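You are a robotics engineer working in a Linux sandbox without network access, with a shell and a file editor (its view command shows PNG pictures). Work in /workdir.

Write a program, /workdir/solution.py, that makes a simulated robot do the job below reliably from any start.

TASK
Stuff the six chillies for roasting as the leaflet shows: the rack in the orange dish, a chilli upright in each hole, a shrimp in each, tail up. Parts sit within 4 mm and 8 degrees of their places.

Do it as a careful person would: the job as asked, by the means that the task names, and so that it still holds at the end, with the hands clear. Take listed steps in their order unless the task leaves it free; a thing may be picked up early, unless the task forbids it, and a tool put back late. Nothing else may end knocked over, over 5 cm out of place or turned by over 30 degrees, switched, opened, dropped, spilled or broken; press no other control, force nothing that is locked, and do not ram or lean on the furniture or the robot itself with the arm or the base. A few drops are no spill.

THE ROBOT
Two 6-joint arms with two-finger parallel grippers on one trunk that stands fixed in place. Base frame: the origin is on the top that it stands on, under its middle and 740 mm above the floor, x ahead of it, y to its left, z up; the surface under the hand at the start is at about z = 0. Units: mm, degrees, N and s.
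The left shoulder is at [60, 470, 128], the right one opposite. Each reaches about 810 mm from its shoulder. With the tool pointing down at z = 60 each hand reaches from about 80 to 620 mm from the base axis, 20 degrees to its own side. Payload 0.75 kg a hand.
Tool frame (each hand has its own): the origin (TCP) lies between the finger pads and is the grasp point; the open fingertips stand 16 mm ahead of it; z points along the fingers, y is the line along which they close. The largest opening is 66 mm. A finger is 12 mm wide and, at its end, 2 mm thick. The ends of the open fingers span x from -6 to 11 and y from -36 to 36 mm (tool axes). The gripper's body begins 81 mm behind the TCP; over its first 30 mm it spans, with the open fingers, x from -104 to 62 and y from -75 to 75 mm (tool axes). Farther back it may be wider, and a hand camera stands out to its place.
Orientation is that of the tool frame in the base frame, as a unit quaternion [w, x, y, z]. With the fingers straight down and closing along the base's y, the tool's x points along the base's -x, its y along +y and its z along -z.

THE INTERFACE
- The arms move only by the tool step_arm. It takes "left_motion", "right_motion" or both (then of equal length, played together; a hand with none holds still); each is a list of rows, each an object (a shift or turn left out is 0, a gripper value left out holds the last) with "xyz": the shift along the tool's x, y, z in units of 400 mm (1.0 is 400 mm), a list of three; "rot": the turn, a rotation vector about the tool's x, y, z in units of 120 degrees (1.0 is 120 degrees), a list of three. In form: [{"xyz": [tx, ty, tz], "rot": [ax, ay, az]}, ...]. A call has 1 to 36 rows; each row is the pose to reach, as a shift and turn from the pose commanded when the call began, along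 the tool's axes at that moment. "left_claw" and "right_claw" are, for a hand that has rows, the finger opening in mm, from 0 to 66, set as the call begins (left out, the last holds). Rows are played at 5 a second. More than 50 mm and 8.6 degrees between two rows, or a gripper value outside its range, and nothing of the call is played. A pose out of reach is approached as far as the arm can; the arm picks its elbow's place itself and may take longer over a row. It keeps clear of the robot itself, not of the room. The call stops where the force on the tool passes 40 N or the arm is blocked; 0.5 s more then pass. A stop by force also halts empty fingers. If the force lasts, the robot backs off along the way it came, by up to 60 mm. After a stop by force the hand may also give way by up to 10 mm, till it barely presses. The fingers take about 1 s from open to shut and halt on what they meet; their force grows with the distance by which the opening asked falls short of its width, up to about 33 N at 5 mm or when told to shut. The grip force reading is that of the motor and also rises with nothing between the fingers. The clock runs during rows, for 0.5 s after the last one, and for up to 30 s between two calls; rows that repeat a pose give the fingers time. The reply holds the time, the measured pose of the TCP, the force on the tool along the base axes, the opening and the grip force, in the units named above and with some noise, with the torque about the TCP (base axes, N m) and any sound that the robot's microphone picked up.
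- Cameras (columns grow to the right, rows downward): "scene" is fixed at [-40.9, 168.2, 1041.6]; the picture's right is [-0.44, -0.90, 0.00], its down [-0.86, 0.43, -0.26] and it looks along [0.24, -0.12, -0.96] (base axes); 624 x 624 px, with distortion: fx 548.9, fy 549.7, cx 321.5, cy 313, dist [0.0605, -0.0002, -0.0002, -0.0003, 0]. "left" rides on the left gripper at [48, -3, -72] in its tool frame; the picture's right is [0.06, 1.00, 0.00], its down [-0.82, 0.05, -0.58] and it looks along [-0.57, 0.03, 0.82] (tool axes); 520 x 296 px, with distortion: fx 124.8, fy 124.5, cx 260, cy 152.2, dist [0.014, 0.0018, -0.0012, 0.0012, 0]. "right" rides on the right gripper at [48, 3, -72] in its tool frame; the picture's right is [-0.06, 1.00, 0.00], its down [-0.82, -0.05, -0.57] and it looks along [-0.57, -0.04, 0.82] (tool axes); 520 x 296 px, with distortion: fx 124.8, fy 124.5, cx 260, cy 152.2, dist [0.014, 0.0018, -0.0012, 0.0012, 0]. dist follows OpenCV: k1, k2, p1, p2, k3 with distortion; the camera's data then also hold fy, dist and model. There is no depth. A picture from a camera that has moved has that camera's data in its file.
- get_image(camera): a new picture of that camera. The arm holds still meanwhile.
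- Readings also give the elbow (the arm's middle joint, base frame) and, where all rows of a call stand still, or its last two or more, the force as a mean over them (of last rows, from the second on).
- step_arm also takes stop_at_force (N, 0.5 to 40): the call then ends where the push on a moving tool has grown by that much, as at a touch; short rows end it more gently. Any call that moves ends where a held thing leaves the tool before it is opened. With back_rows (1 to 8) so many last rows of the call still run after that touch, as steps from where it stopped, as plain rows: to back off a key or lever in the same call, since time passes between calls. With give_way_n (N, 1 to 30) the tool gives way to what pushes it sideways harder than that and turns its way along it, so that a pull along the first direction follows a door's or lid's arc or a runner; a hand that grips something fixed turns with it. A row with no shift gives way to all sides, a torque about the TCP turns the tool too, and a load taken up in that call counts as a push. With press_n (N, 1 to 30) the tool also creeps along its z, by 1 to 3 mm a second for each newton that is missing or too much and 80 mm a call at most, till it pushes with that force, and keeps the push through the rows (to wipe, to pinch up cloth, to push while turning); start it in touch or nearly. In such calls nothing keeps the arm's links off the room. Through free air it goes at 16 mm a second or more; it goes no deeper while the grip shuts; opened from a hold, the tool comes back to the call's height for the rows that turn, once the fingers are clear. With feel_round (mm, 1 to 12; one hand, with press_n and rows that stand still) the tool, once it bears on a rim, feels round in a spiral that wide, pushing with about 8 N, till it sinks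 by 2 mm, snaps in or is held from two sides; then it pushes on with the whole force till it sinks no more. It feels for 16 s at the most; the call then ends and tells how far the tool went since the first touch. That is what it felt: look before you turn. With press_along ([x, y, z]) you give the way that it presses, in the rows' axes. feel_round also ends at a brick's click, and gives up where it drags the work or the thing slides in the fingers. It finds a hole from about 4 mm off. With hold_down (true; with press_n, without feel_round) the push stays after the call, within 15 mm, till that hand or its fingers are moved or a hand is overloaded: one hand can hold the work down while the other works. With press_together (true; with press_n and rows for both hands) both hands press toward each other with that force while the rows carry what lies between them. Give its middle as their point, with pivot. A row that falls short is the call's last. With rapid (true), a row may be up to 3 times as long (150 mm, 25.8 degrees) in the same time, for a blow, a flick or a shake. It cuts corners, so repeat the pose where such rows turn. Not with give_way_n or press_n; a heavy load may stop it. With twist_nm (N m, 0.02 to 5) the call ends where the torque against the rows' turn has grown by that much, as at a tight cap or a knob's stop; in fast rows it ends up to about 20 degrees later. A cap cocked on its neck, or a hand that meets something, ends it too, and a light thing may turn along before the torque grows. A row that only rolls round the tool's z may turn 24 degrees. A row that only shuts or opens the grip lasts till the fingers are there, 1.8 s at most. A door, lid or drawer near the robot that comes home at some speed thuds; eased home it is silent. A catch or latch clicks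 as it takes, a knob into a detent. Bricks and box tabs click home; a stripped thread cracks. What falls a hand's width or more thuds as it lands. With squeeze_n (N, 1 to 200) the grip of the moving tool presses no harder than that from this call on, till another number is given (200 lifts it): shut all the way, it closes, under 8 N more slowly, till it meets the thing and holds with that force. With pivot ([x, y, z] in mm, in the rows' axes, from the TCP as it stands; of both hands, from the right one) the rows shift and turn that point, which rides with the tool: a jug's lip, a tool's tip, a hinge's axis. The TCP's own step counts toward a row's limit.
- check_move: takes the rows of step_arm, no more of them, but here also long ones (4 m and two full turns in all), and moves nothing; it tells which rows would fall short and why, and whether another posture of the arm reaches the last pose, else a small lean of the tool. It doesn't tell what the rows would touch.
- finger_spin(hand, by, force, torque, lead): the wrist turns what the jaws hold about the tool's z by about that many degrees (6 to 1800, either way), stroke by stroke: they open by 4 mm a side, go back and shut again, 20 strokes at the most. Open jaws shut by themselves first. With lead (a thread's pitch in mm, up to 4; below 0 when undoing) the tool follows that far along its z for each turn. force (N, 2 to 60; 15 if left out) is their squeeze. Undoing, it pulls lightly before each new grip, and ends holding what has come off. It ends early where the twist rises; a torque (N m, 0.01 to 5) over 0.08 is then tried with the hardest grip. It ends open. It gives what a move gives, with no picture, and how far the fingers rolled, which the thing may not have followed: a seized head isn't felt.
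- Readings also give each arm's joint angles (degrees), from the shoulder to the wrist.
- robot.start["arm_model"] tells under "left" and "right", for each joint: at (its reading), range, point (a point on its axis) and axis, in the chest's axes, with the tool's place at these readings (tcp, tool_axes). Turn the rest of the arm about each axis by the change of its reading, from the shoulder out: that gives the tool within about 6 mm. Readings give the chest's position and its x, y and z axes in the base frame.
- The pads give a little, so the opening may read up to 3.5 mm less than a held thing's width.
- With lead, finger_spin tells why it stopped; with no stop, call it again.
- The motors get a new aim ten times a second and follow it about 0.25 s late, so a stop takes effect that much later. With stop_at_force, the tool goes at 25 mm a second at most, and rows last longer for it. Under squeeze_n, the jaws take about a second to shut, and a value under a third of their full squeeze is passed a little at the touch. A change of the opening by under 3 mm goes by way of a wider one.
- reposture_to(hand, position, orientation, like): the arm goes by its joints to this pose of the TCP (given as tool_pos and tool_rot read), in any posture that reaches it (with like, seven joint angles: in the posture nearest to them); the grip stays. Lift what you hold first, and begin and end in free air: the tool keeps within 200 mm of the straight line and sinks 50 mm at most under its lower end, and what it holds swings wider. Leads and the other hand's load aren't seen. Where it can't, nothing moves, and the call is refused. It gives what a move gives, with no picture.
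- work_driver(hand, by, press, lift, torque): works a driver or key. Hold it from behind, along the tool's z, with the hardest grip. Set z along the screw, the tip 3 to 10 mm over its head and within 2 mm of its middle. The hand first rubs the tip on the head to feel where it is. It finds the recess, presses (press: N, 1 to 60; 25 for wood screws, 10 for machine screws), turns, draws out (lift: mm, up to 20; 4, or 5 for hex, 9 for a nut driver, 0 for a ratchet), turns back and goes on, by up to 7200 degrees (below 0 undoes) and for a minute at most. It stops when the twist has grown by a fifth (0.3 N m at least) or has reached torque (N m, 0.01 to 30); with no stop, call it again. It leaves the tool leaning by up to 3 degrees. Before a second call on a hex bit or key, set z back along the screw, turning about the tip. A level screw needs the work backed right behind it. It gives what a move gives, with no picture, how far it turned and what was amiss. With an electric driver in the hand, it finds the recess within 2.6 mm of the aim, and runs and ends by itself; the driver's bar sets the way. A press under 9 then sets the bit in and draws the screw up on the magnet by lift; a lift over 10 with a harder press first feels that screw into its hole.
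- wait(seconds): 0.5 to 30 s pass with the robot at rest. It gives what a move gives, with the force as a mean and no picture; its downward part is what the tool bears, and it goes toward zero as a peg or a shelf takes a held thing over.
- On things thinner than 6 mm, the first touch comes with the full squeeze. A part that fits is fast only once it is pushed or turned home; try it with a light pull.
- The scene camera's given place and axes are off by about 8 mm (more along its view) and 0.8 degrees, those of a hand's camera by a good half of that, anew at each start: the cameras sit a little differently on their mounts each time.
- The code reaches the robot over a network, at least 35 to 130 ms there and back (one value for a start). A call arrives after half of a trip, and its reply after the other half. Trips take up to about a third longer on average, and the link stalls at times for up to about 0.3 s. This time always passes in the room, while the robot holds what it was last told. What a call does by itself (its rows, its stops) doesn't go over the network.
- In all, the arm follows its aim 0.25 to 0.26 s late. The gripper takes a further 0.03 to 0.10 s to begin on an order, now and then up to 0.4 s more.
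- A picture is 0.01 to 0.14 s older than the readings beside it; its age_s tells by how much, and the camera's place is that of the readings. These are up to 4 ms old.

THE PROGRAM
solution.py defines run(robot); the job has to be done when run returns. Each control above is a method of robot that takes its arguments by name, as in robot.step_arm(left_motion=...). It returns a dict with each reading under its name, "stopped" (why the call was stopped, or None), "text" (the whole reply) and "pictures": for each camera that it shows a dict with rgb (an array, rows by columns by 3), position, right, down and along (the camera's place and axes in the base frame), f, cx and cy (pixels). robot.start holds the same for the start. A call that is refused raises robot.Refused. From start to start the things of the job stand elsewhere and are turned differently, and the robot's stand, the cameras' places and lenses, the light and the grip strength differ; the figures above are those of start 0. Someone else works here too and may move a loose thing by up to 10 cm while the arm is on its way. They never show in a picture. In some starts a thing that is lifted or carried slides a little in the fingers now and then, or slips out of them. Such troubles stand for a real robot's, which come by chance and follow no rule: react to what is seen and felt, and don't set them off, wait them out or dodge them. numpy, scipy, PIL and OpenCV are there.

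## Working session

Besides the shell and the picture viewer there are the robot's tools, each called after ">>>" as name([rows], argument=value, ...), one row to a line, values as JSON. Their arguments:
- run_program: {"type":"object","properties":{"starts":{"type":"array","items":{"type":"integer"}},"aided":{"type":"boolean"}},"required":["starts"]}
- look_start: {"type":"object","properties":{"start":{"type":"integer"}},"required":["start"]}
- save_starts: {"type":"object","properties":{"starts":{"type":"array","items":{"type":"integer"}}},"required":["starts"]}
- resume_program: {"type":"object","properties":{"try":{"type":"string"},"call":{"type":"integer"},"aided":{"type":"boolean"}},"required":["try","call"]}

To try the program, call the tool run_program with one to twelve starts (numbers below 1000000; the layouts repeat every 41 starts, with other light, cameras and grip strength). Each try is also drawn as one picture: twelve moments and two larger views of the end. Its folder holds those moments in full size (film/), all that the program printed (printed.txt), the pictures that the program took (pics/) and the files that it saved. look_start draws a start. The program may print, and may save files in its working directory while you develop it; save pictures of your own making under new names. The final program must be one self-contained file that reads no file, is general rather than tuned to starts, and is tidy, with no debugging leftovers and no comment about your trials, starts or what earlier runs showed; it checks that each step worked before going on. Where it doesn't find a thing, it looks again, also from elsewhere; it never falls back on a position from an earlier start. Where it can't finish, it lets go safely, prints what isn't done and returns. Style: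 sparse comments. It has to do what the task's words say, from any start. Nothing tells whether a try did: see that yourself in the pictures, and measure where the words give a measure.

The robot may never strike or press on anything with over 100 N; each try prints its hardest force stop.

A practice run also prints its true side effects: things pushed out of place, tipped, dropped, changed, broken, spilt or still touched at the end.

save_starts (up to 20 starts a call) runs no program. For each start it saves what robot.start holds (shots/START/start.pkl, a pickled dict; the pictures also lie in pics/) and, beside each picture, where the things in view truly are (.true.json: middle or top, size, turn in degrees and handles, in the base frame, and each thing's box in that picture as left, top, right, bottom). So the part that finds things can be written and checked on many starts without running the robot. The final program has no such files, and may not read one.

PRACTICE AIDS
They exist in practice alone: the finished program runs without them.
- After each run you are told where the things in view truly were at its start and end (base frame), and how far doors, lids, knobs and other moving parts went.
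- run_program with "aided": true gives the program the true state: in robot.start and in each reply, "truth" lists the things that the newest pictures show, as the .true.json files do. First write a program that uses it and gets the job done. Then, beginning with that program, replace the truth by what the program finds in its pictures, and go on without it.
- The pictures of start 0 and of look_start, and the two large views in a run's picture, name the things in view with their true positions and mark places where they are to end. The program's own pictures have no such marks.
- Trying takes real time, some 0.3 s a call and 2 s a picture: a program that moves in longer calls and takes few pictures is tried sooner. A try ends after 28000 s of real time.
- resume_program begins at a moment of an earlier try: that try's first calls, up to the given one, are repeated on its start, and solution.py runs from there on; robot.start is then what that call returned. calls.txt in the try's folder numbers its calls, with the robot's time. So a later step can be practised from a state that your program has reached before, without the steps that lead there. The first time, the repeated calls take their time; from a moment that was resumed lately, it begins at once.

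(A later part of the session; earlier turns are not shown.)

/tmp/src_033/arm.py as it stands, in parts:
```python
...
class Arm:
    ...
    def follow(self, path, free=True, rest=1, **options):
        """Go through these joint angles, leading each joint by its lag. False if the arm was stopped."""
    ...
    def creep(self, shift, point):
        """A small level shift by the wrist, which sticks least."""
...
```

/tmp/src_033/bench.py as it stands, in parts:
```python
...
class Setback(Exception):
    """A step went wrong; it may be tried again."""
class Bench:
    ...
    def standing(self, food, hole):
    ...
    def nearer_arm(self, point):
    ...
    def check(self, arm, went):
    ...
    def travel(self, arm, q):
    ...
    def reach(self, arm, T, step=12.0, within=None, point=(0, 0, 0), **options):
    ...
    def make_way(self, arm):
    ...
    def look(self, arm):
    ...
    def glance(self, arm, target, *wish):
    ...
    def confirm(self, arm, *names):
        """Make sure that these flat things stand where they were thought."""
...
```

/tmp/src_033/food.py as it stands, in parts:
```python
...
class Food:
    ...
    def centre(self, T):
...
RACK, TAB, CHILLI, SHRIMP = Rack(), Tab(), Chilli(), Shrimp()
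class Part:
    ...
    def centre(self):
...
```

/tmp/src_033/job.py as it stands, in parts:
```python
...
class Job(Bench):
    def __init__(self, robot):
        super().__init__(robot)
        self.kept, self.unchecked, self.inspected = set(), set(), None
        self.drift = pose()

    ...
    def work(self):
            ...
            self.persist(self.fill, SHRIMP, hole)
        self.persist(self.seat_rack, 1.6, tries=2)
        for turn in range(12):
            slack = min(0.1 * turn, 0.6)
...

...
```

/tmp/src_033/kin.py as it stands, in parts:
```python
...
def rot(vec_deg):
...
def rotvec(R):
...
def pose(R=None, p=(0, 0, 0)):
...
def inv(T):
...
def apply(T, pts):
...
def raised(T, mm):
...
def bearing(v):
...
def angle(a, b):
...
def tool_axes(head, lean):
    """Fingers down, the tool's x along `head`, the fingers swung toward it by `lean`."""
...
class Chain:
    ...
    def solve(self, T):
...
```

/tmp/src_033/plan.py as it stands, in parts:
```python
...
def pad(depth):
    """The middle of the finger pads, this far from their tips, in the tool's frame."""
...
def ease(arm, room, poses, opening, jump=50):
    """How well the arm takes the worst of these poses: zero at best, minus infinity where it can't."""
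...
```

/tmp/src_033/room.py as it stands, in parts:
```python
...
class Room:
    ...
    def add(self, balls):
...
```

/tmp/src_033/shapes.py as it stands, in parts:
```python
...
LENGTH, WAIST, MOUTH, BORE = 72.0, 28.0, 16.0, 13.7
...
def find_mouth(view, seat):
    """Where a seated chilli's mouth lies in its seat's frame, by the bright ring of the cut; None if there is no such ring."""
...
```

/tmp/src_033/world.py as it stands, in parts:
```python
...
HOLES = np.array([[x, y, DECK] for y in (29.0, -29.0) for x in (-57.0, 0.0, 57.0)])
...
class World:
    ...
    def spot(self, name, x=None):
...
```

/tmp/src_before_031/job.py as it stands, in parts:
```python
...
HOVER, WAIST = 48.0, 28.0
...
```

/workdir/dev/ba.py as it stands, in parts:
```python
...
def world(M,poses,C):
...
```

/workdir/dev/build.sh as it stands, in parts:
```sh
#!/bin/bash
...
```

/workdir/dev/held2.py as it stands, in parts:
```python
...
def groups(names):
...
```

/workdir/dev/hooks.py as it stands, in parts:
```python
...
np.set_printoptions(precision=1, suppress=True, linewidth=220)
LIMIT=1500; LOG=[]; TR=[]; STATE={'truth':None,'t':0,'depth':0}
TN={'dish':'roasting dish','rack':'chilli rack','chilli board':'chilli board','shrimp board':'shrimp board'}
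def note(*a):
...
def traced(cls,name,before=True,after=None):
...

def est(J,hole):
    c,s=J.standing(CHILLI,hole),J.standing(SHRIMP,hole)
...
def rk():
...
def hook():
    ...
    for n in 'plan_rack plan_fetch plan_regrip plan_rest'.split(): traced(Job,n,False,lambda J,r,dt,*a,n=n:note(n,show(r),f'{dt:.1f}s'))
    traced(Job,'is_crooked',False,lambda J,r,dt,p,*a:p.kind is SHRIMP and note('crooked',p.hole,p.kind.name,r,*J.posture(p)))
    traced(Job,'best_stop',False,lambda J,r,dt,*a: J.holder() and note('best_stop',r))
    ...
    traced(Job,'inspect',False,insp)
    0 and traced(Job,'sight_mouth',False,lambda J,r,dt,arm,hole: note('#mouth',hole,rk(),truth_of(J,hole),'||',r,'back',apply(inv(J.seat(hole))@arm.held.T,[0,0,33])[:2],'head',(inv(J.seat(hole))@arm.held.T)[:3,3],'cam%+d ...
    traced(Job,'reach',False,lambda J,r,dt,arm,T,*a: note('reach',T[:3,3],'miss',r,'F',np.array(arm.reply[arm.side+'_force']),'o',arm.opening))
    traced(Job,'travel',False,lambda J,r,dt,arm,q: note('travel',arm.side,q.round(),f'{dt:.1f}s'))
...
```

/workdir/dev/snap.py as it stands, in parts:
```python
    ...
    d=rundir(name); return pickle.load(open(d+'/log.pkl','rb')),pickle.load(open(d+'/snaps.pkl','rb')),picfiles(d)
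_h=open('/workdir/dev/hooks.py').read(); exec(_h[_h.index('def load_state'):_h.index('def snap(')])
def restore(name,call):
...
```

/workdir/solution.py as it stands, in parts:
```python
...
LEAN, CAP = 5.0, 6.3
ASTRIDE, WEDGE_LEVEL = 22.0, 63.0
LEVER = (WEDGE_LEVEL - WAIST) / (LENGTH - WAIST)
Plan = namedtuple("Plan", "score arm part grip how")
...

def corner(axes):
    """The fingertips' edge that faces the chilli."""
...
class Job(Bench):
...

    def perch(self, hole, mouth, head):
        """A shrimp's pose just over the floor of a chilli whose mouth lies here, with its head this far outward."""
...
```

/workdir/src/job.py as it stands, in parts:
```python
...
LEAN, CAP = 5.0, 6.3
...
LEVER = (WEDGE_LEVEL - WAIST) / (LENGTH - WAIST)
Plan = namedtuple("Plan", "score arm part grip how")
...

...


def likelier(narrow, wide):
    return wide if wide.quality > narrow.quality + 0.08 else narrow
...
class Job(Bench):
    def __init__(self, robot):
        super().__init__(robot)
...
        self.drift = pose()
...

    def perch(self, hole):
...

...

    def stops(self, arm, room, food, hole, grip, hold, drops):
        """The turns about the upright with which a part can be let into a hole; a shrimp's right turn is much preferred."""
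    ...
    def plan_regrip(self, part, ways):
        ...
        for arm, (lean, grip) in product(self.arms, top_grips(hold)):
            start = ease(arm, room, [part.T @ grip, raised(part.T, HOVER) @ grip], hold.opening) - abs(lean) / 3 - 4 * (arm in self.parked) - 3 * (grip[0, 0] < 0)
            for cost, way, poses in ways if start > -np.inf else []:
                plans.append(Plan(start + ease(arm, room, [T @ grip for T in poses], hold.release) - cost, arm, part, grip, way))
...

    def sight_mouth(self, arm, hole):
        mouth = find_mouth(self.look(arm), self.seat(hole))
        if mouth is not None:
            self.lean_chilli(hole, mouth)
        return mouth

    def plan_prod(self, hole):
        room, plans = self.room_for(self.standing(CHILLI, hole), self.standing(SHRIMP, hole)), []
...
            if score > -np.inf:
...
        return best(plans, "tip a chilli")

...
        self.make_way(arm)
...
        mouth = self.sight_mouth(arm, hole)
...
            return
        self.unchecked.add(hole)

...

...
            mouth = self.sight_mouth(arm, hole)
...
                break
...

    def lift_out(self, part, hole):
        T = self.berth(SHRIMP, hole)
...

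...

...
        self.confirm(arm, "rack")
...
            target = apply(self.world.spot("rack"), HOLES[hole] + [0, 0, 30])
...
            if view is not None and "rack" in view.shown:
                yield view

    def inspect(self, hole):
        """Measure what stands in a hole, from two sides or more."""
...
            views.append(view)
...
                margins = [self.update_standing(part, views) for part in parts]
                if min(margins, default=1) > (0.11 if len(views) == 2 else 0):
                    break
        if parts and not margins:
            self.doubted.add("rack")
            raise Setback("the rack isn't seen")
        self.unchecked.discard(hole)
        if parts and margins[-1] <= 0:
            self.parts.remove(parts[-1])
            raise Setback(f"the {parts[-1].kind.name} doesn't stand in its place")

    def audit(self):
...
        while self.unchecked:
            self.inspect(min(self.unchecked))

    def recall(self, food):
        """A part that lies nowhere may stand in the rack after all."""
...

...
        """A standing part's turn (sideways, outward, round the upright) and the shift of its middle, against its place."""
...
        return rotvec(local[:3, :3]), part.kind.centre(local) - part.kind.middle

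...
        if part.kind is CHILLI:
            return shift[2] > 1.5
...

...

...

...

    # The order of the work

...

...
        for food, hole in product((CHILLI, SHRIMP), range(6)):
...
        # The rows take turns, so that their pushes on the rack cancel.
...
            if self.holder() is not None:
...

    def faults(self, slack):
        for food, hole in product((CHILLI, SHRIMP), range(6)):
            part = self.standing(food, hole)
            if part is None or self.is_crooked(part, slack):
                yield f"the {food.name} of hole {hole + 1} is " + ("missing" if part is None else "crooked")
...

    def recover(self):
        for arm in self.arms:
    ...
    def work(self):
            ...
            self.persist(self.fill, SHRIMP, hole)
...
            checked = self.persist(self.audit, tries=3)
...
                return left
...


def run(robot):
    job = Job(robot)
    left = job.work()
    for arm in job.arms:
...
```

```bash
cd /workdir; cat > /tmp/e.py <<'EOF'
exec(open('/workdir/dev/sub.py').read())
sub('job.py','''ASTRIDE, WEDGE_LEVEL = 22.0, 63.0
''','''TIPPED, ASTRIDE, WEDGE_LEVEL = 4.35, 22.0, 63.0
''')
between('job.py','def corner(axes):','def likelier','''CORNER = pad(0) + [5.1, 0, 0]  # the fingertips' edge on the camera's side


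''')
between('job.py','    def perch(self, hole, mouth','    def stops(','''    def perch(self, hole):
        """A shrimp's pose just over its tipped chilli's floor, with the head a little outward."""
        return self.seat(hole) @ pose(rot([0, -4.5, 0]), [2.2, 0, SHRIMP.level + 1.2])

    def wedge(self, hole, lean, x, y=0.0):
        """The tool's pose with the fingers astride the tail, and their tips against a chilli whose mouth lies at x, y."""
        axes = tool_axes(180, lean)
        return self.seat(hole) @ pose(axes, [LEVER * x + across(ASTRIDE / 2), LEVER * y, WEDGE_LEVEL] - axes @ CORNER)

''')
between('job.py','    def sight_mouth','    def lift_out','''    def sight_mouth(self, arm, hole):
        mouth = find_mouth(self.look(arm), self.seat(hole))
        if mouth is not None:
            self.lean_chilli(hole, mouth)
        return mouth

    def plan_prod(self, hole):
        room, plans = self.room_for(self.standing(CHILLI, hole), self.standing(SHRIMP, hole)), []
        for arm, lean in product(self.arms, (5, 10, 15, 20, 25)):
            outer, inner = self.wedge(hole, lean, 7), self.wedge(hole, lean, -3)
            score = ease(arm, room, [raised(outer, HOVER), outer, inner], 44) - abs(lean - 15) / 3 - 4 * (arm in self.parked)
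            if score > -np.inf:
                plans.append(Plan(score - np.abs(arm.solve(outer) - arm.q).max() / 30, arm, None, None, lean))
        return best(plans, "tip a chilli")

    def prod(self, hole, within=np.inf):
        """Tip a chilli to CAP, if its mouth lies no farther out than this. A push past CAP would slide the rack
        and shake the other shrimps, so the last bit is wedged by the fingers, which move more finely than the arm."""
        _, arm, _, _, lean = self.plan_prod(hole)
        self.make_way(arm)
        self.travel(arm, arm.solve(raised(self.wedge(hole, lean, 3), HOVER - 4), 1.0))
        arm.grip(44, rows=1)
        mouth = self.sight_mouth(arm, hole)
        self.see_rack(self.views[arm])
        if mouth is None or not -4 < mouth[0] < within:
            return
        self.unchecked.add(hole)

        def touch():
            return (apply(inv(self.seat(hole)) @ arm.T, CORNER)[0] - across(arm.opening / 2)) / LEVER

        self.reach(arm, self.wedge(hole, lean, max(mouth[0], -2.5) + 3, mouth[1] / 2), 10, 1.2, CORNER)
        arm.grip(ASTRIDE, 8, rows=1)
        self.reach(arm, self.wedge(hole, lean, -2.2), 2, free=False)
        if touch() > -1.3:
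            self.check(arm, arm.creep(self.seat(hole)[:3, 0] * LEVER * (-2.2 - touch()), CORNER))
        for _ in range(5):
            mouth = self.sight_mouth(arm, hole)
            if mouth is None or np.linalg.norm(mouth) > TIPPED and mouth[0] < 0 or arm.opening < 13:
                break
            left = mouth[0] + np.sqrt(max((TIPPED + 0.3) ** 2 - mouth[1] ** 2, 9))
            step = min(0.85 * left, 1.5) + max(touch() - mouth[0] - 0.8, 0)
            arm.grip(max(2 * across(across(arm.opening / 2) + LEVER * step), 12), 8, rows=1)
        arm.grip(32, rows=1)
        self.withdraw(arm, 15)

    def tip_chilli(self, arm, hole):
        """Push a chilli's mouth inward with the back of its lifted shrimp."""
        local = arm.held.local
        self.reach(arm, raised(self.nest(hole), 5) @ inv(local), 3, 1.5, local[:3, 3])
        self.reach(arm, self.tipping(hole, [-7.6, 0]) @ inv(local), 2, free=False)
        for _ in range(3):
            mouth = self.sight_mouth(arm, hole)
            if mouth is None or mouth[0] < -3.3:
                return
            shift = [max(0.5 * (-4.4 - mouth[0]), -1.2), np.clip(-0.4 * mouth[1], -0.8, 0.8)]
            self.check(arm, arm.creep(self.seat(hole)[:3, :2] @ shift, apply(local, [0, 0, 33])))

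    def nestle(self, hole):
        """Turn a shrimp's tail outward, tip its chilli inward, and stand the shrimp on its head."""
        part = self.standing(SHRIMP, hole)
        arm, (poses, spin) = self.regrip(part, list(self.turns(part)))
        grip, head = inv(part.local), part.local[:3, 3]
        self.reach(arm, poses[0] @ grip, 6, 1.5, head)
        path = [arm.solve(T @ grip, 1.0) for T in poses[1:]]
        if any(q is None for q in path):
            raise Setback(f"the {arm.side} arm doesn't reach")
        self.check(arm, arm.follow(path))
        if not spin:
            self.tip_chilli(arm, hole)
        T = raised(self.nest(hole, spin), 1.5) if spin else self.perch(hole)
        self.reach(arm, T @ pose(None, [-0.7, 0, 2.5]) @ grip, 3, 1.0, head)
        self.reach(arm, T @ grip, 2, 1.0, head, free=False)
        self.release(arm, hole, spin)
        if not spin:
            self.prod(hole, -0.8)

''')
sub('job.py','''- abs(lean) / 3 - 4 * (arm in self.parked)
            for cost''','''- abs(lean) / 3 - 4 * (arm in self.parked) - 3 * (grip[0, 0] < 0)
            for cost''')
between('job.py','    def inspect(self, hole):','    def recall(','''    def contents(self, hole):
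        return [part for part in (self.standing(CHILLI, hole), self.standing(SHRIMP, hole)) if part is not None]

    def views_of(self, wishes):
        """Pictures of the rack, each of a hole from a side and at a slant."""
        arm = next((arm for arm in self.arms if arm not in self.parked), self.nearer_arm(self.world.spot("rack")[:3, 3]))
        self.confirm(arm, "rack")
        for hole, turn, slant in wishes:
            target = apply(self.world.spot("rack"), HOLES[hole] + [0, 0, 30])
            toward = bearing(target - arm.chain.shoulder) + turn
            view = self.glance(arm, target, 140, toward + 180, toward, slant, 13)
            if view is not None and "rack" in view.shown:
                yield view

    def inspect(self, hole):
        """Measure what stands in a hole, from two sides or more."""
        parts, views, margins = self.contents(hole), [], []
        for view in self.views_of((hole, turn, slant) for turn, slant in ((-50, 40), (50, 40), (0, 10), (-90, 25), (90, 25))):
            views.append(view)
            if len(views) > 2 or len(views) == 2 and angle(*(view.C[:3, 3] - raised(self.seat(hole), LENGTH)[:3, 3] for view in views)) > 25:
                margins = [self.update_standing(part, views) for part in parts]
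                if min(margins, default=1) > (0.11 if len(views) == 2 else 0):
                    break
        if parts and not margins:
            self.doubted.add("rack")
            raise Setback("the rack isn't seen")
        self.unchecked.discard(hole)
        if parts and margins[-1] <= 0:
            self.parts.remove(parts[-1])
            raise Setback(f"the {parts[-1].kind.name} doesn't stand in its place")

    def audit(self):
        """Measure what stands in all holes; one that stays in doubt gets pictures of its own."""
        views = list(self.views_of(((0, -50, 40), (5, -50, 40), (2, 50, 40), (3, 50, 40))))
        self.unchecked = {hole for hole in range(6)
                          if len(views) < 3 or min((self.update_standing(part, views) for part in self.contents(hole)), default=1) < 0.06}
        while self.unchecked:
            self.inspect(min(self.unchecked))

''')
between('job.py','    def posture(self, part','    # The order of the work','''    def posture(self, part, move=pose()):
        """A standing part's turn (sideways, outward, round the upright) and the shift of its middle, against its place."""
        local = inv(part.kind.seat(part.hole)) @ move @ part.local
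        return rotvec(local[:3, :3]), part.kind.centre(local) - part.kind.middle

    def is_crooked(self, part, slack=0.0, move=pose()):
        (sideways, outward, spin), shift = self.posture(part, move)
        if part.kind is CHILLI:
            return shift[2] > 1.5
        off = max(np.linalg.norm(shift), np.linalg.norm(self.posture(part, self.drift @ move)[1]) - 0.5)
        return np.linalg.norm([sideways, max(outward, -CAP), spin]) > 7.4 + slack or off > 3.4 + slack

    def pull(self, hole):
        """The lever in mm with which a shrimp draws its chilli outward; the longer it is, the sooner the chilli gives way."""
        chilli, shrimp = self.contents(hole)
        return 7.8 + self.posture(chilli)[0][1] + self.posture(shrimp)[1][0]

    def is_fallen(self, hole):
        """Whether a shrimp rests against its chilli's rim."""
        chilli, shrimp = self.contents(hole)
        return np.linalg.norm(apply(inv(chilli.local) @ shrimp.local, [0, 0, 38])[:2]) > 3.8

    def prod_will_do(self, hole, slack):
        chilli, shrimp = self.contents(hole)
        capped = CHILLI.seat(hole) @ about([0, 0, WAIST], rocking([-TIPPED, 0]))
        return not self.is_crooked(shrimp, slack, capped @ inv(chilli.local))

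''')
between('job.py','    def set_right(self','    def recover(','''    def set_right(self, slack, fallen_allowed):
        """Act on what the last audit found. A shrimp that rests against the rim is straight only for a minute
        or two after its chilli was tipped, so few are left that way, and their chillies are tipped last."""
        for food, hole in product((CHILLI, SHRIMP), range(6)):
            if self.is_open(food, hole) or food is CHILLI and len(self.contents(hole)) == 1:
                self.persist(self.fill, food, hole, tries=2)
        # The rows take turns, so that their pushes on the rack cancel.
        holes = [hole for hole in (0, 5, 2, 3, 1, 4) if len(self.contents(hole)) == 2 and hole not in self.unchecked]
        crooked = [hole for hole in holes if self.is_crooked(self.standing(SHRIMP, hole), slack)]
        needy = sorted((hole for hole in holes if hole in crooked or self.pull(hole) > 2.5), key=self.pull, reverse=True)
        tipped = [hole for hole in needy if self.prod_will_do(hole, slack + 0.2) and not (hole in crooked and hole in self.prodded)]
        last = [hole for hole in tipped if self.is_fallen(hole)]
        anew = [hole for hole in holes if hole in needy and hole not in tipped and (hole in crooked or self.pull(hole) > 4)]
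        anew += last[fallen_allowed:]
        for hole in holes:
            if hole in tipped and hole not in last:
                self.persist(self.prod, hole, tries=1)
        for hole in anew[:3]:
            self.persist(self.nestle, hole, tries=1)
            if self.holder() is not None:
                self.persist(self.fill, SHRIMP, hole, tries=2)
        centred = self.persist(self.seat_rack, 2.2 + slack, tries=2)
        self.prodded = [hole for hole in holes if hole in last and hole not in self.unchecked and len(anew) <= 1]
        for hole in self.prodded:
            self.persist(self.prod, hole, tries=1)
        return centred

    def faults(self, slack):
        for food, hole in product((CHILLI, SHRIMP), range(6)):
            part = self.standing(food, hole)
            if part is None or self.is_crooked(part, slack):
                yield f"the {food.name} of hole {hole + 1} is " + ("missing" if part is None else "crooked")
            elif food is SHRIMP and len(self.contents(hole)) == 2 and self.pull(hole) > 4.5 + slack:
                yield f"the shrimp of hole {hole + 1} isn't steady"

''')
between('job.py','''        self.persist(self.seat_rack, 1.6, tries=2)
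''','''

def run(''','''        centred = self.persist(self.seat_rack, 1.3, tries=2)
        for turn in range(41):
            slack = min(0.03 * turn, 0.3)
            checked = self.persist(self.audit, tries=3)
            left = list(self.faults(slack)) + ["the rack isn't seen to be centred"] * (not centred) + ["the holes aren't all checked"] * (not checked)
            if not left or turn == 40:
                return left
            centred = self.set_right(slack, 2 + (turn > 5))
''')
sub('job.py','self.kept, self.unchecked, self.inspected = set(), set(), None','self.kept, self.unchecked, self.prodded = set(), set(), []')
EOF
python3 /tmp/e.py; grep -n "def tool_axes" -A8 src/*.py | cut -d- -f3-; grep -n "^def pose" -A8 src/kin.py
```

```text
src/kin.py:76:def tool_axes(head, lean):
    """Fingers down, the tool's x along `head`, the fingers swung toward it by `lean`."""
    return rot([0, 0, head]) @ rot([0, -lean, 0]) @ np.diag([1.0, -1.0, -1.0])


def blend(A, B, s):
    turn = rotvec(A[:3, :3].T @ B[:3, :3])
    return pose(A[:3, :3] @ rot(turn * s), A[:3, 3] + (B[:3, 3] - A[:3, 3]) * s)

32:def pose(R=None, p=(0, 0, 0)):
33-    T = np.eye(4)
34-    if R is not None:
35-        T[:3, :3] = R
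36-    T[:3, 3] = p
37-    return T
38-
39-
40-def inv(T):
```

```bash
cd /workdir; cat > /tmp/e.py <<'EOF'
exec(open('/workdir/dev/sub.py').read())
sub('job.py','- 3 * (grip[0, 0] < 0)','- 3 * (grip[0, 0] > 0)')
H='/workdir/dev/hooks.py'
between(H,"    0 and traced(Job,'sight_mouth'","    traced(Job,'reach'",'''    def now(J,hole): return brief(truth_of(J,hole,LOG[-1][2].get('truth')))
    def mouth(J,r,dt,arm,hole):
        R=inv(J.seat(hole))@arm.T; c=apply(R,CORNER)
        if arm.held is None: note('#stroke',hole,rk(),now(J,hole),'||',r,'corner',c,'w',arm.opening,'touch %.1f'%((c[0]-across(arm.opening/2))/LEVER))
        else: note('#tip',hole,rk(),now(J,hole),'||',r)
    traced(Job,'sight_mouth',False,mouth)
    traced(Job,'prod',True,lambda J,r,dt,hole,*a: note('#prodded',hole,rk(),now(J,hole)))
    traced(Job,'release',False,lambda J,r,dt,arm,hole,*a: note('#rel',hole,rk(),now(J,hole)))
    def aud(J,r,dt):
        note('#aud ',rk(),' | '.join(f'{now(J,h):19s}' for h in range(6)),f'{dt:.0f}s')
        def e(h):
            if len(J.contents(h))<2: return '-'
            c,s=J.contents(h); (sw,ow,sp),sh=J.posture(s)
            return f"{-J.posture(c)[0][1]:.0f}/{ow:.0f}/{sp:.0f} {sh[0]:.1f},{sh[1]*(-1 if h<3 else 1):.0f},{sh[2]:.0f} p{J.pull(h):.0f}".replace('-0 ','0 ')+'*'*bool(J.is_crooked(s))
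        note('#est ',' '*len(rk()),' | '.join(f'{e(h):19s}' for h in range(6)))
    traced(Job,'audit',False,aud)
''')
sub(H,"def est(J,hole):",'''def brief(s):
    import re
    m=re.search(r'C t(\\d+) z(\\d+) \\| S t(\\d+) spin(\\S+) out(\\S+) sd(\\S+) z(\\d+)',s)
    if not m: return s
    c,_,t,sp,o,sd,z=map(float,m.groups())
    return f"{c:.0f}/{t:.0f}/{sp:.0f} {o:.1f},{sd:.0f},{z-70:.0f}"+' X'*bool(np.hypot(t,sp)>8 or np.linalg.norm([o,sd,z-70])>4)
def est(J,hole):''')
sub(H,"traced(Job,'is_crooked',False,","0 and traced(Job,'is_crooked',False,")
sub(H,"LIMIT=1500","LIMIT=1400")
EOF
python3 /tmp/e.py; dev/build.sh dev/hooks.py; python3 -m pyflakes solution.py 2>/dev/null | head; cat > /tmp/t.py <<'EOF'
exec(open('/workdir/dev/snap.py').read())
L,S,F=loaded('034_25'); c=[k for k in S if k<=869][-1]
J,v=restore('034_25',c)
for h in range(6):
    print(h,J.posture(J.standing(SHRIMP,h)),J.pull(h),J.is_fallen(h),J.prod_will_do(h,0),J.is_crooked(J.standing(SHRIMP,h)),J.plan_prod(h).how)
print(list(J.faults(0)))
EOF
python3 /tmp/t.py
```

```text
0 (array([-0.  , -6.34,  0.1 ]), array([-3.65, -1.1 ,  1.65])) -0.9051886458937988 False False True 15
1 (array([6.2 , 4.07, 2.37]), array([ 4.21, -3.07, -0.73])) 10.04857312753398 True True True 15
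2 (array([ 1.31, -7.02,  2.01]), array([-1.27, -1.35,  1.76])) 1.2724258397228754 False True False 15
3 (array([ 0.75,  9.17, -1.56]), array([ 6.48, -1.74, -2.36])) 18.33158068378815 True True True 15
4 (array([-0.37,  5.81,  1.27]), array([ 5.99, -0.1 , -1.79])) 16.75279760939509 True True True 15
5 (array([ 3.02, -7.16,  0.48]), array([-3.59, -0.43,  1.6 ])) -2.2222530038342523 False True True 15
['the chilli of hole 2 is crooked', 'the shrimp of hole 1 is crooked', 'the shrimp of hole 2 is crooked', 'the shrimp of hole 4 is crooked', 'the shrimp of hole 5 is crooked', 'the shrimp of hole 6 is crooked']
```

```bash
cd /workdir; cat > /tmp/e.py <<'EOF'
exec(open('/workdir/dev/sub.py').read())
sub('job.py','            return shift[2] > 1.5\n','            return shift[2] > (1.5 if self.standing(SHRIMP, part.hole) is None else 3.2)\n')
EOF
python3 /tmp/e.py; dev/build.sh dev/hooks.py
```

```text
(no output)
```

>>> run_program(starts=[36,37,39,41,42,43], aided=true)

```text
start 36: the program ran to its end; ended at 2372 s after 1400 calls; force stops 0; side effects: none; picture: runs/035_start36/film.png
truly, at the start (base frame, mm): roasting dish middle [271.0, 129.0, 13.0], turned -97.0 degrees; chilli rack middle [443.0, 119.0, 35.0], turned -83.0 degrees; hollow chilli middle [198.0, 489.0, 21.0], turned -153.0 degrees; whole shrimp middle [117.0, -134.0, 16.0], turned -164.0 degrees; hollow chilli middle [186.0, 373.0, 21.0], turned -167.0 degrees; whole shrimp middle [133.0, -249.0, 16.0], turned -178.0 degrees; hollow chilli middle [271.0, 481.0, 21.0], turned -170.0 degrees; whole shrimp middle [190.0, -124.0, 16.0], turned 179.0 degrees; hollow chilli middle [260.0, 366.0, 21.0], turned -156.0 degrees; whole shrimp middle [207.0, -239.0, 16.0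], turned -167.0 degrees; hollow chilli middle [345.0, 474.0, 21.0], turned -154.0 degrees; whole shrimp middle [264.0, -114.0, 16.0], turned -165.0 degrees; hollow chilli middle [334.0, 359.0, 21.0], turned -165.0 degrees; whole shrimp middle [280.0, -228.0, 16.0], turned -176.0 degrees; chilli board middle [266.0, 424.0, 4.0], turned -96.0 degrees; shrimp board middle [199.0, -181.0, 4.0], turned -82.0 degrees
truly, at the end (base frame, mm): roasting dish middle [271.0, 129.0, 13.0], turned -97.0 degrees; chilli rack middle [270.0, 129.0, 39.0], turned -97.0 degrees; hollow chilli middle [247.0, 189.0, 40.0], turned 48.0 degrees; whole shrimp middle [223.0, 190.0, 67.0], turned 173.0 degrees; hollow chilli middle [293.0, 69.0, 40.0], turned -35.0 degrees; whole shrimp middle [218.0, 135.0, 69.0], turned 173.0 degrees; hollow chilli middle [300.0, 125.0, 40.0], turned -27.0 degrees; whole shrimp middle [211.0, 77.0, 67.0], turned 173.0 degrees; hollow chilli middle [240.0, 132.0, 40.0], turned -25.0 degrees; whole shrimp middle [323.0, 120.0, 67.0], turned -10.0 degrees; hollow chilli middle [307.0, 182.0, 40.0], turned 154.0 degrees; whole shrimp middle [317.0, 67.0, 66.0], turned -9.0 degrees; hollow chilli middle [233.0, 76.0, 40.0], turned 11.0 degrees; whole shrimp middle [329.0, 178.0, 68.0], turned -7.0 degrees; chilli leaflet middle [625.0, 120.0, 133.0], turned -90.0 degrees; chilli board middle [266.0, 424.0, 4.0], turned -96.0 degrees
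r=f(self,*a,**k)
           ~^^^^^^^^^^^^^
  File "solution.py", line 1477, in look
    view = View(arm, self.robot.get_image(camera=arm.side)["pictures"][arm.side])
                     ~~~~~~~~~~~~~~~~~~~~^^^^^^^^^^^^^^^^^
  File "solution.py", line 2480, in f
    if len(LOG)>LIMIT: raise RuntimeError('call limit')
                       ^^^^^^^^^^^^^^^^^^^^^^^^^^^^^^^^
RuntimeError: call limit

calls 1401 t 2372.3

start 37: the program ran to its end; ended at 2265 s after 1400 calls; force stops 0; side effects: prawn is still touched; picture: runs/035_start37/film.png
truly, at the start (base frame, mm): roasting dish middle [289.0, 135.0, 13.0], turned -91.0 degrees; chilli rack middle [450.0, 110.0, 35.0], turned -88.0 degrees; hollow chilli middle [201.0, 467.0, 21.0], turned -148.0 degrees; whole shrimp middle [145.0, -165.0, 16.0], turned -153.0 degrees; hollow chilli middle [200.0, 351.0, 21.0], turned -162.0 degrees; whole shrimp middle [183.0, -274.0, 16.0], turned -167.0 degrees; hollow chilli middle [275.0, 466.0, 21.0], turned -165.0 degrees; whole shrimp middle [215.0, -140.0, 16.0], turned -170.0 degrees; hollow chilli middle [274.0, 350.0, 21.0], turned -151.0 degrees; whole shrimp middle [253.0, -250.0, 16.0], turned -156.0 degrees; hollow chilli middle [349.0, 466.0, 21.0], turned -149.0 degrees; whole shrimp middle [284.0, -116.0, 16.0], turned -154.0 degrees; hollow chilli middle [348.0, 350.0, 21.0], turned -160.0 degrees; whole shrimp middle [323.0, -225.0, 16.0], turned -165.0 degrees; chilli board middle [275.0, 408.0, 4.0], turned -90.0 degrees; shrimp board middle [234.0, -195.0, 4.0], turned -71.0 degrees
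truly, at the end (base frame, mm): roasting dish middle [289.0, 135.0, 13.0], turned -91.0 degrees; chilli rack middle [290.0, 135.0, 39.0], turned -92.0 degrees; hollow chilli middle [264.0, 193.0, 40.0], turned 53.0 degrees; whole shrimp middle [336.0, 74.0, 71.0], turned -2.0 degrees; hollow chilli middle [318.0, 76.0, 40.0], turned -56.0 degrees; whole shrimp middle [346.0, 192.0, 66.0], turned 0.0 degrees; hollow chilli middle [320.0, 134.0, 40.0], turned -19.0 degrees; whole shrimp middle [254.0, 193.0, 77.0], turned 179.0 degrees; hollow chilli middle [260.0, 136.0, 40.0], turned -20.0 degrees; whole shrimp middle [344.0, 130.0, 67.0], turned -4.0 degrees; hollow chilli middle [322.0, 191.0, 40.0], turned 161.0 degrees; whole shrimp middle [242.0, 79.0, 72.0], turned 179.0 degrees; hollow chilli middle [260.0, 79.0, 40.0], turned -20.0 degrees; whole shrimp middle [237.0, 136.0, 68.0], turned 178.0 degrees; chilli board middle [275.0, 408.0, 4.0], turned -90.0 degrees; chilli leaflet middle [625.0, 136.0, 133.0], turned -90.0 degrees
Setback: a shrimp isn't where it was.
^^^^^^^^^^^^^^^^^^^^^^^^^^^
  File "solution.py", line 275, in play
    self.take(self.robot.step_arm(**{self.side + "_motion": rows}, **options))
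              ~~~~~~~~~~~~~~~~~~~^^^^^^^^^^^^^^^^^^^^^^^^^^^^^^^^^^^^^^^^^^^^
  File "solution.py", line 2480, in f
    if len(LOG)>LIMIT: raise RuntimeError('call limit')
                       ^^^^^^^^^^^^^^^^^^^^^^^^^^^^^^^^
RuntimeError: call limit

calls 1401 t 2265.1

start 39: the program ran to its end; ended at 2137 s after 1400 calls; force stops 0; side effects: none; picture: runs/035_start39/film.png
truly, at the start (base frame, mm): roasting dish middle [234.0, 30.0, 13.0], turned -81.0 degrees; chilli rack middle [432.0, 55.0, 35.0], turned -83.0 degrees; hollow chilli middle [288.0, 418.0, 21.0], turned -170.0 degrees; whole shrimp middle [249.0, -264.0, 16.0], turned -149.0 degrees; hollow chilli middle [243.0, 311.0, 21.0], turned 176.0 degrees; whole shrimp middle [295.0, -371.0, 16.0], turned -163.0 degrees; hollow chilli middle [356.0, 389.0, 21.0], turned 173.0 degrees; whole shrimp middle [317.0, -235.0, 16.0], turned -166.0 degrees; hollow chilli middle [312.0, 282.0, 21.0], turned -173.0 degrees; whole shrimp middle [363.0, -341.0, 16.0], turned -152.0 degrees; hollow chilli middle [425.0, 360.0, 21.0], turned -171.0 degrees; whole shrimp middle [385.0, -205.0, 16.0], turned -150.0 degrees; hollow chilli middle [380.0, 253.0, 21.0], turned 178.0 degrees; whole shrimp middle [431.0, -312.0, 16.0], turned -161.0 degrees; shrimp board middle [340.0, -288.0, 4.0], turned -67.0 degrees; chilli board middle [334.0, 335.0, 4.0], turned -113.0 degrees
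truly, at the end (base frame, mm): roasting dish middle [234.0, 30.0, 13.0], turned -81.0 degrees; chilli rack middle [235.0, 29.0, 39.0], turned -80.0 degrees; hollow chilli middle [265.0, 35.0, 40.0], turned -9.0 degrees; whole shrimp middle [173.0, 75.0, 66.0], turned -170.0 degrees; hollow chilli middle [256.0, 91.0, 40.0], turned 172.0 degrees; whole shrimp middle [278.0, 93.0, 69.0], turned 10.0 degrees; hollow chilli middle [216.0, -33.0, 40.0], turned -44.0 degrees; whole shrimp middle [288.0, 37.0, 68.0], turned 9.0 degrees; hollow chilli middle [274.0, -22.0, 40.0], turned -45.0 degrees; whole shrimp middle [290.0, -20.0, 71.0], turned 9.0 degrees; hollow chilli middle [205.0, 24.0, 40.0], turned -44.0 degrees; whole shrimp middle [183.0, 20.0, 67.0], turned -170.0 degrees; hollow chilli middle [196.0, 80.0, 40.0], turned -8.0 degrees; whole shrimp middle [197.0, -41.0, 69.0], turned -165.0 degrees; shrimp board middle [344.0, -287.0, 4.0], turned -66.0 degrees; chilli leaflet middle [621.0, -17.0, 133.0], turned -89.0 degrees
Setback: no way to tip a chilli.
Setback: no way to tip a chilli.
^^^^^^^^^^^^^^^^^^^^^^^^^^^
  File "solution.py", line 275, in play
    self.take(self.robot.step_arm(**{self.side + "_motion": rows}, **options))
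              ~~~~~~~~~~~~~~~~~~~^^^^^^^^^^^^^^^^^^^^^^^^^^^^^^^^^^^^^^^^^^^^
  File "solution.py", line 2480, in f
    if len(LOG)>LIMIT: raise RuntimeError('call limit')
                       ^^^^^^^^^^^^^^^^^^^^^^^^^^^^^^^^
RuntimeError: call limit

calls 1401 t 2136.5

start 41: the program ran to its end; ended at 2306 s after 1400 calls; force stops 0; side effects: none; picture: runs/035_start41/film.png
truly, at the start (base frame, mm): roasting dish middle [235.0, 115.0, 13.0], turned -82.0 degrees; chilli rack middle [433.0, 66.0, 35.0], turned -85.0 degrees; hollow chilli middle [201.0, 463.0, 21.0], turned -141.0 degrees; whole shrimp middle [200.0, -135.0, 16.0], turned 175.0 degrees; hollow chilli middle [214.0, 348.0, 21.0], turned -155.0 degrees; whole shrimp middle [174.0, -248.0, 16.0], turned 161.0 degrees; hollow chilli middle [275.0, 471.0, 21.0], turned -158.0 degrees; whole shrimp middle [272.0, -152.0, 16.0], turned 158.0 degrees; hollow chilli middle [287.0, 356.0, 21.0], turned -144.0 degrees; whole shrimp middle [246.0, -265.0, 16.0], turned 172.0 degrees; hollow chilli middle [349.0, 479.0, 21.0], turned -142.0 degrees; whole shrimp middle [344.0, -169.0, 16.0], turned 174.0 degrees; hollow chilli middle [361.0, 363.0, 21.0], turned -153.0 degrees; whole shrimp middle [318.0, -282.0, 16.0], turned 163.0 degrees; chilli board middle [281.0, 413.0, 4.0], turned -84.0 degrees; shrimp board middle [259.0, -208.0, 4.0], turned -103.0 degrees
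truly, at the end (base frame, mm): roasting dish middle [236.0, 115.0, 13.0], turned -82.0 degrees; chilli rack middle [240.0, 118.0, 39.0], turned -82.0 degrees; hollow chilli middle [202.0, 170.0, 40.0], turned 59.0 degrees; whole shrimp middle [299.0, 69.0, 67.0], turned 9.0 degrees; hollow chilli middle [211.0, 114.0, 40.0], turned 0.0 degrees; whole shrimp middle [190.0, 114.0, 69.0], turned -165.0 degrees; hollow chilli middle [277.0, 65.0, 40.0], turned -12.0 degrees; whole shrimp middle [195.0, 53.0, 67.0], turned -169.0 degrees; hollow chilli middle [262.0, 178.0, 40.0], turned 170.0 degrees; whole shrimp middle [293.0, 127.0, 65.0], turned 8.0 degrees; hollow chilli middle [217.0, 57.0, 40.0], turned -11.0 degrees; whole shrimp middle [180.0, 168.0, 67.0], turned -170.0 degrees; hollow chilli middle [269.0, 122.0, 40.0], turned -10.0 degrees; whole shrimp middle [286.0, 183.0, 65.0], turned 8.0 degrees; chilli board middle [281.0, 413.0, 4.0], turned -84.0 degrees; shrimp board middle [259.0, -208.0, 4.0], turned -103.0 degrees
Setback: a chilli isn't where it was.
Setback: a chilli isn't where it was.
Setback: a chilli isn't where it was.
Setback: no way to tip a chilli.
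^^^^^^^^^^^^^^^^^^^^^^^^^^^
  File "solution.py", line 275, in play
    self.take(self.robot.step_arm(**{self.side + "_motion": rows}, **options))
              ~~~~~~~~~~~~~~~~~~~^^^^^^^^^^^^^^^^^^^^^^^^^^^^^^^^^^^^^^^^^^^^
  File "solution.py", line 2480, in f
    if len(LOG)>LIMIT: raise RuntimeError('call limit')
                       ^^^^^^^^^^^^^^^^^^^^^^^^^^^^^^^^
RuntimeError: call limit

calls 1401 t 2305.4

start 42: the program ran to its end; ended at 2307 s after 1400 calls; force stops 0; side effects: none; picture: runs/035_start42/film.png
truly, at the start (base frame, mm): roasting dish middle [212.0, 68.0, 13.0], turned 67.0 degrees; chilli rack middle [395.0, 74.0, 35.0], turned -91.0 degrees; hollow chilli middle [257.0, 452.0, 21.0], turned -160.0 degrees; whole shrimp middle [171.0, -213.0, 16.0], turned -163.0 degrees; hollow chilli middle [231.0, 339.0, 21.0], turned -174.0 degrees; whole shrimp middle [189.0, -328.0, 16.0], turned -177.0 degrees; hollow chilli middle [329.0, 435.0, 21.0], turned -177.0 degrees; whole shrimp middle [244.0, -202.0, 16.0], turned -180.0 degrees; hollow chilli middle [303.0, 322.0, 21.0], turned -163.0 degrees; whole shrimp middle [262.0, -316.0, 16.0], turned -166.0 degrees; hollow chilli middle [401.0, 418.0, 21.0], turned -161.0 degrees; whole shrimp middle [317.0, -190.0, 16.0], turned -164.0 degrees; hollow chilli middle [375.0, 305.0, 21.0], turned -172.0 degrees; whole shrimp middle [335.0, -304.0, 16.0], turned -175.0 degrees; chilli leaflet middle [575.0, 70.0, 133.0], turned -90.0 degrees; shrimp board middle [253.0, -259.0, 4.0], turned -81.0 degrees
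truly, at the end (base frame, mm): roasting dish middle [212.0, 68.0, 13.0], turned 67.0 degrees; chilli rack middle [210.0, 69.0, 39.0], turned -113.0 degrees; hollow chilli middle [261.0, 110.0, 40.0], turned -109.0 degrees; whole shrimp middle [230.0, 0.0, 72.0], turned -24.0 degrees; hollow chilli middle [214.0, 6.0, 40.0], turned -149.0 degrees; whole shrimp middle [161.0, 92.0, 66.0], turned 157.0 degrees; hollow chilli middle [161.0, 28.0, 40.0], turned -41.0 degrees; whole shrimp middle [183.0, 142.0, 65.0], turned 157.0 degrees; hollow chilli middle [238.0, 57.0, 40.0], turned -41.0 degrees; whole shrimp middle [257.0, 46.0, 69.0], turned -22.0 degrees; hollow chilli middle [183.0, 81.0, 40.0], turned -41.0 degrees; whole shrimp middle [138.0, 38.0, 65.0], turned 157.0 degrees; hollow chilli middle [205.0, 133.0, 40.0], turned -41.0 degrees; whole shrimp middle [281.0, 103.0, 67.0], turned -20.0 degrees; shrimp board middle [250.0, -259.0, 4.0], turned -81.0 degrees; chilli leaflet middle [575.0, 70.0, 133.0], turned -90.0 degrees
Setback: no way to tip a chilli.
^^^^^^^^^^^^^^^^^^^^^^^^^^^
  File "solution.py", line 275, in play
    self.take(self.robot.step_arm(**{self.side + "_motion": rows}, **options))
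              ~~~~~~~~~~~~~~~~~~~^^^^^^^^^^^^^^^^^^^^^^^^^^^^^^^^^^^^^^^^^^^^
  File "solution.py", line 2480, in f
    if len(LOG)>LIMIT: raise RuntimeError('call limit')
                       ^^^^^^^^^^^^^^^^^^^^^^^^^^^^^^^^
RuntimeError: call limit

calls 1401 t 2306.9

start 43: the program ran to its end; ended at 2329 s after 1400 calls; force stops 0; side effects: none; picture: runs/035_start43/film.png
truly, at the start (base frame, mm): roasting dish middle [250.0, 39.0, 13.0], turned -91.0 degrees; chilli rack middle [418.0, 42.0, 35.0], turned -99.0 degrees; hollow chilli middle [261.0, 420.0, 21.0], turned -168.0 degrees; whole shrimp middle [180.0, -265.0, 16.0], turned -160.0 degrees; hollow chilli middle [220.0, 311.0, 21.0], turned 178.0 degrees; whole shrimp middle [205.0, -379.0, 16.0], turned -174.0 degrees; hollow chilli middle [330.0, 395.0, 21.0], turned 175.0 degrees; whole shrimp middle [252.0, -250.0, 16.0], turned -177.0 degrees; hollow chilli middle [290.0, 286.0, 21.0], turned -171.0 degrees; whole shrimp middle [277.0, -363.0, 16.0], turned -163.0 degrees; hollow chilli middle [399.0, 369.0, 21.0], turned -169.0 degrees; whole shrimp middle [325.0, -234.0, 16.0], turned -161.0 degrees; hollow chilli middle [359.0, 260.0, 21.0], turned -180.0 degrees; whole shrimp middle [349.0, -347.0, 16.0], turned -172.0 degrees; chilli board middle [310.0, 340.0, 4.0], turned -110.0 degrees; shrimp board middle [265.0, -306.0, 4.0], turned -78.0 degrees
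truly, at the end (base frame, mm): roasting dish middle [250.0, 39.0, 13.0], turned -91.0 degrees; chilli rack middle [250.0, 39.0, 39.0], turned -90.0 degrees; hollow chilli middle [280.0, 39.0, 40.0], turned -18.0 degrees; whole shrimp middle [304.0, -17.0, 65.0], turned 0.0 degrees; hollow chilli middle [280.0, -18.0, 40.0], turned -54.0 degrees; whole shrimp middle [198.0, -21.0, 69.0], turned -179.0 degrees; hollow chilli middle [220.0, 96.0, 40.0], turned -18.0 degrees; whole shrimp middle [196.0, 94.0, 65.0], turned 179.0 degrees; hollow chilli middle [278.0, 96.0, 40.0], turned 162.0 degrees; whole shrimp middle [304.0, 38.0, 65.0], turned 0.0 degrees; hollow chilli middle [220.0, -19.0, 40.0], turned -54.0 degrees; whole shrimp middle [197.0, 41.0, 68.0], turned 178.0 degrees; hollow chilli middle [219.0, 39.0, 40.0], turned -19.0 degrees; whole shrimp middle [295.0, 96.0, 72.0], turned 1.0 degrees; shrimp board middle [274.0, -304.0, 4.0], turned -79.0 degrees; chilli board middle [310.0, 340.0, 4.0], turned -110.0 degrees
r=f(self,*a,**k)
           ~^^^^^^^^^^^^^
  File "solution.py", line 1477, in look
    view = View(arm, self.robot.get_image(camera=arm.side)["pictures"][arm.side])
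                     ~~~~~~~~~~~~~~~~~~~~^^^^^^^^^^^^^^^^^
  File "solution.py", line 2480, in f
    if len(LOG)>LIMIT: raise RuntimeError('call limit')
                       ^^^^^^^^^^^^^^^^^^^^^^^^^^^^^^^^
RuntimeError: call limit

calls 1401 t 2328.6
```

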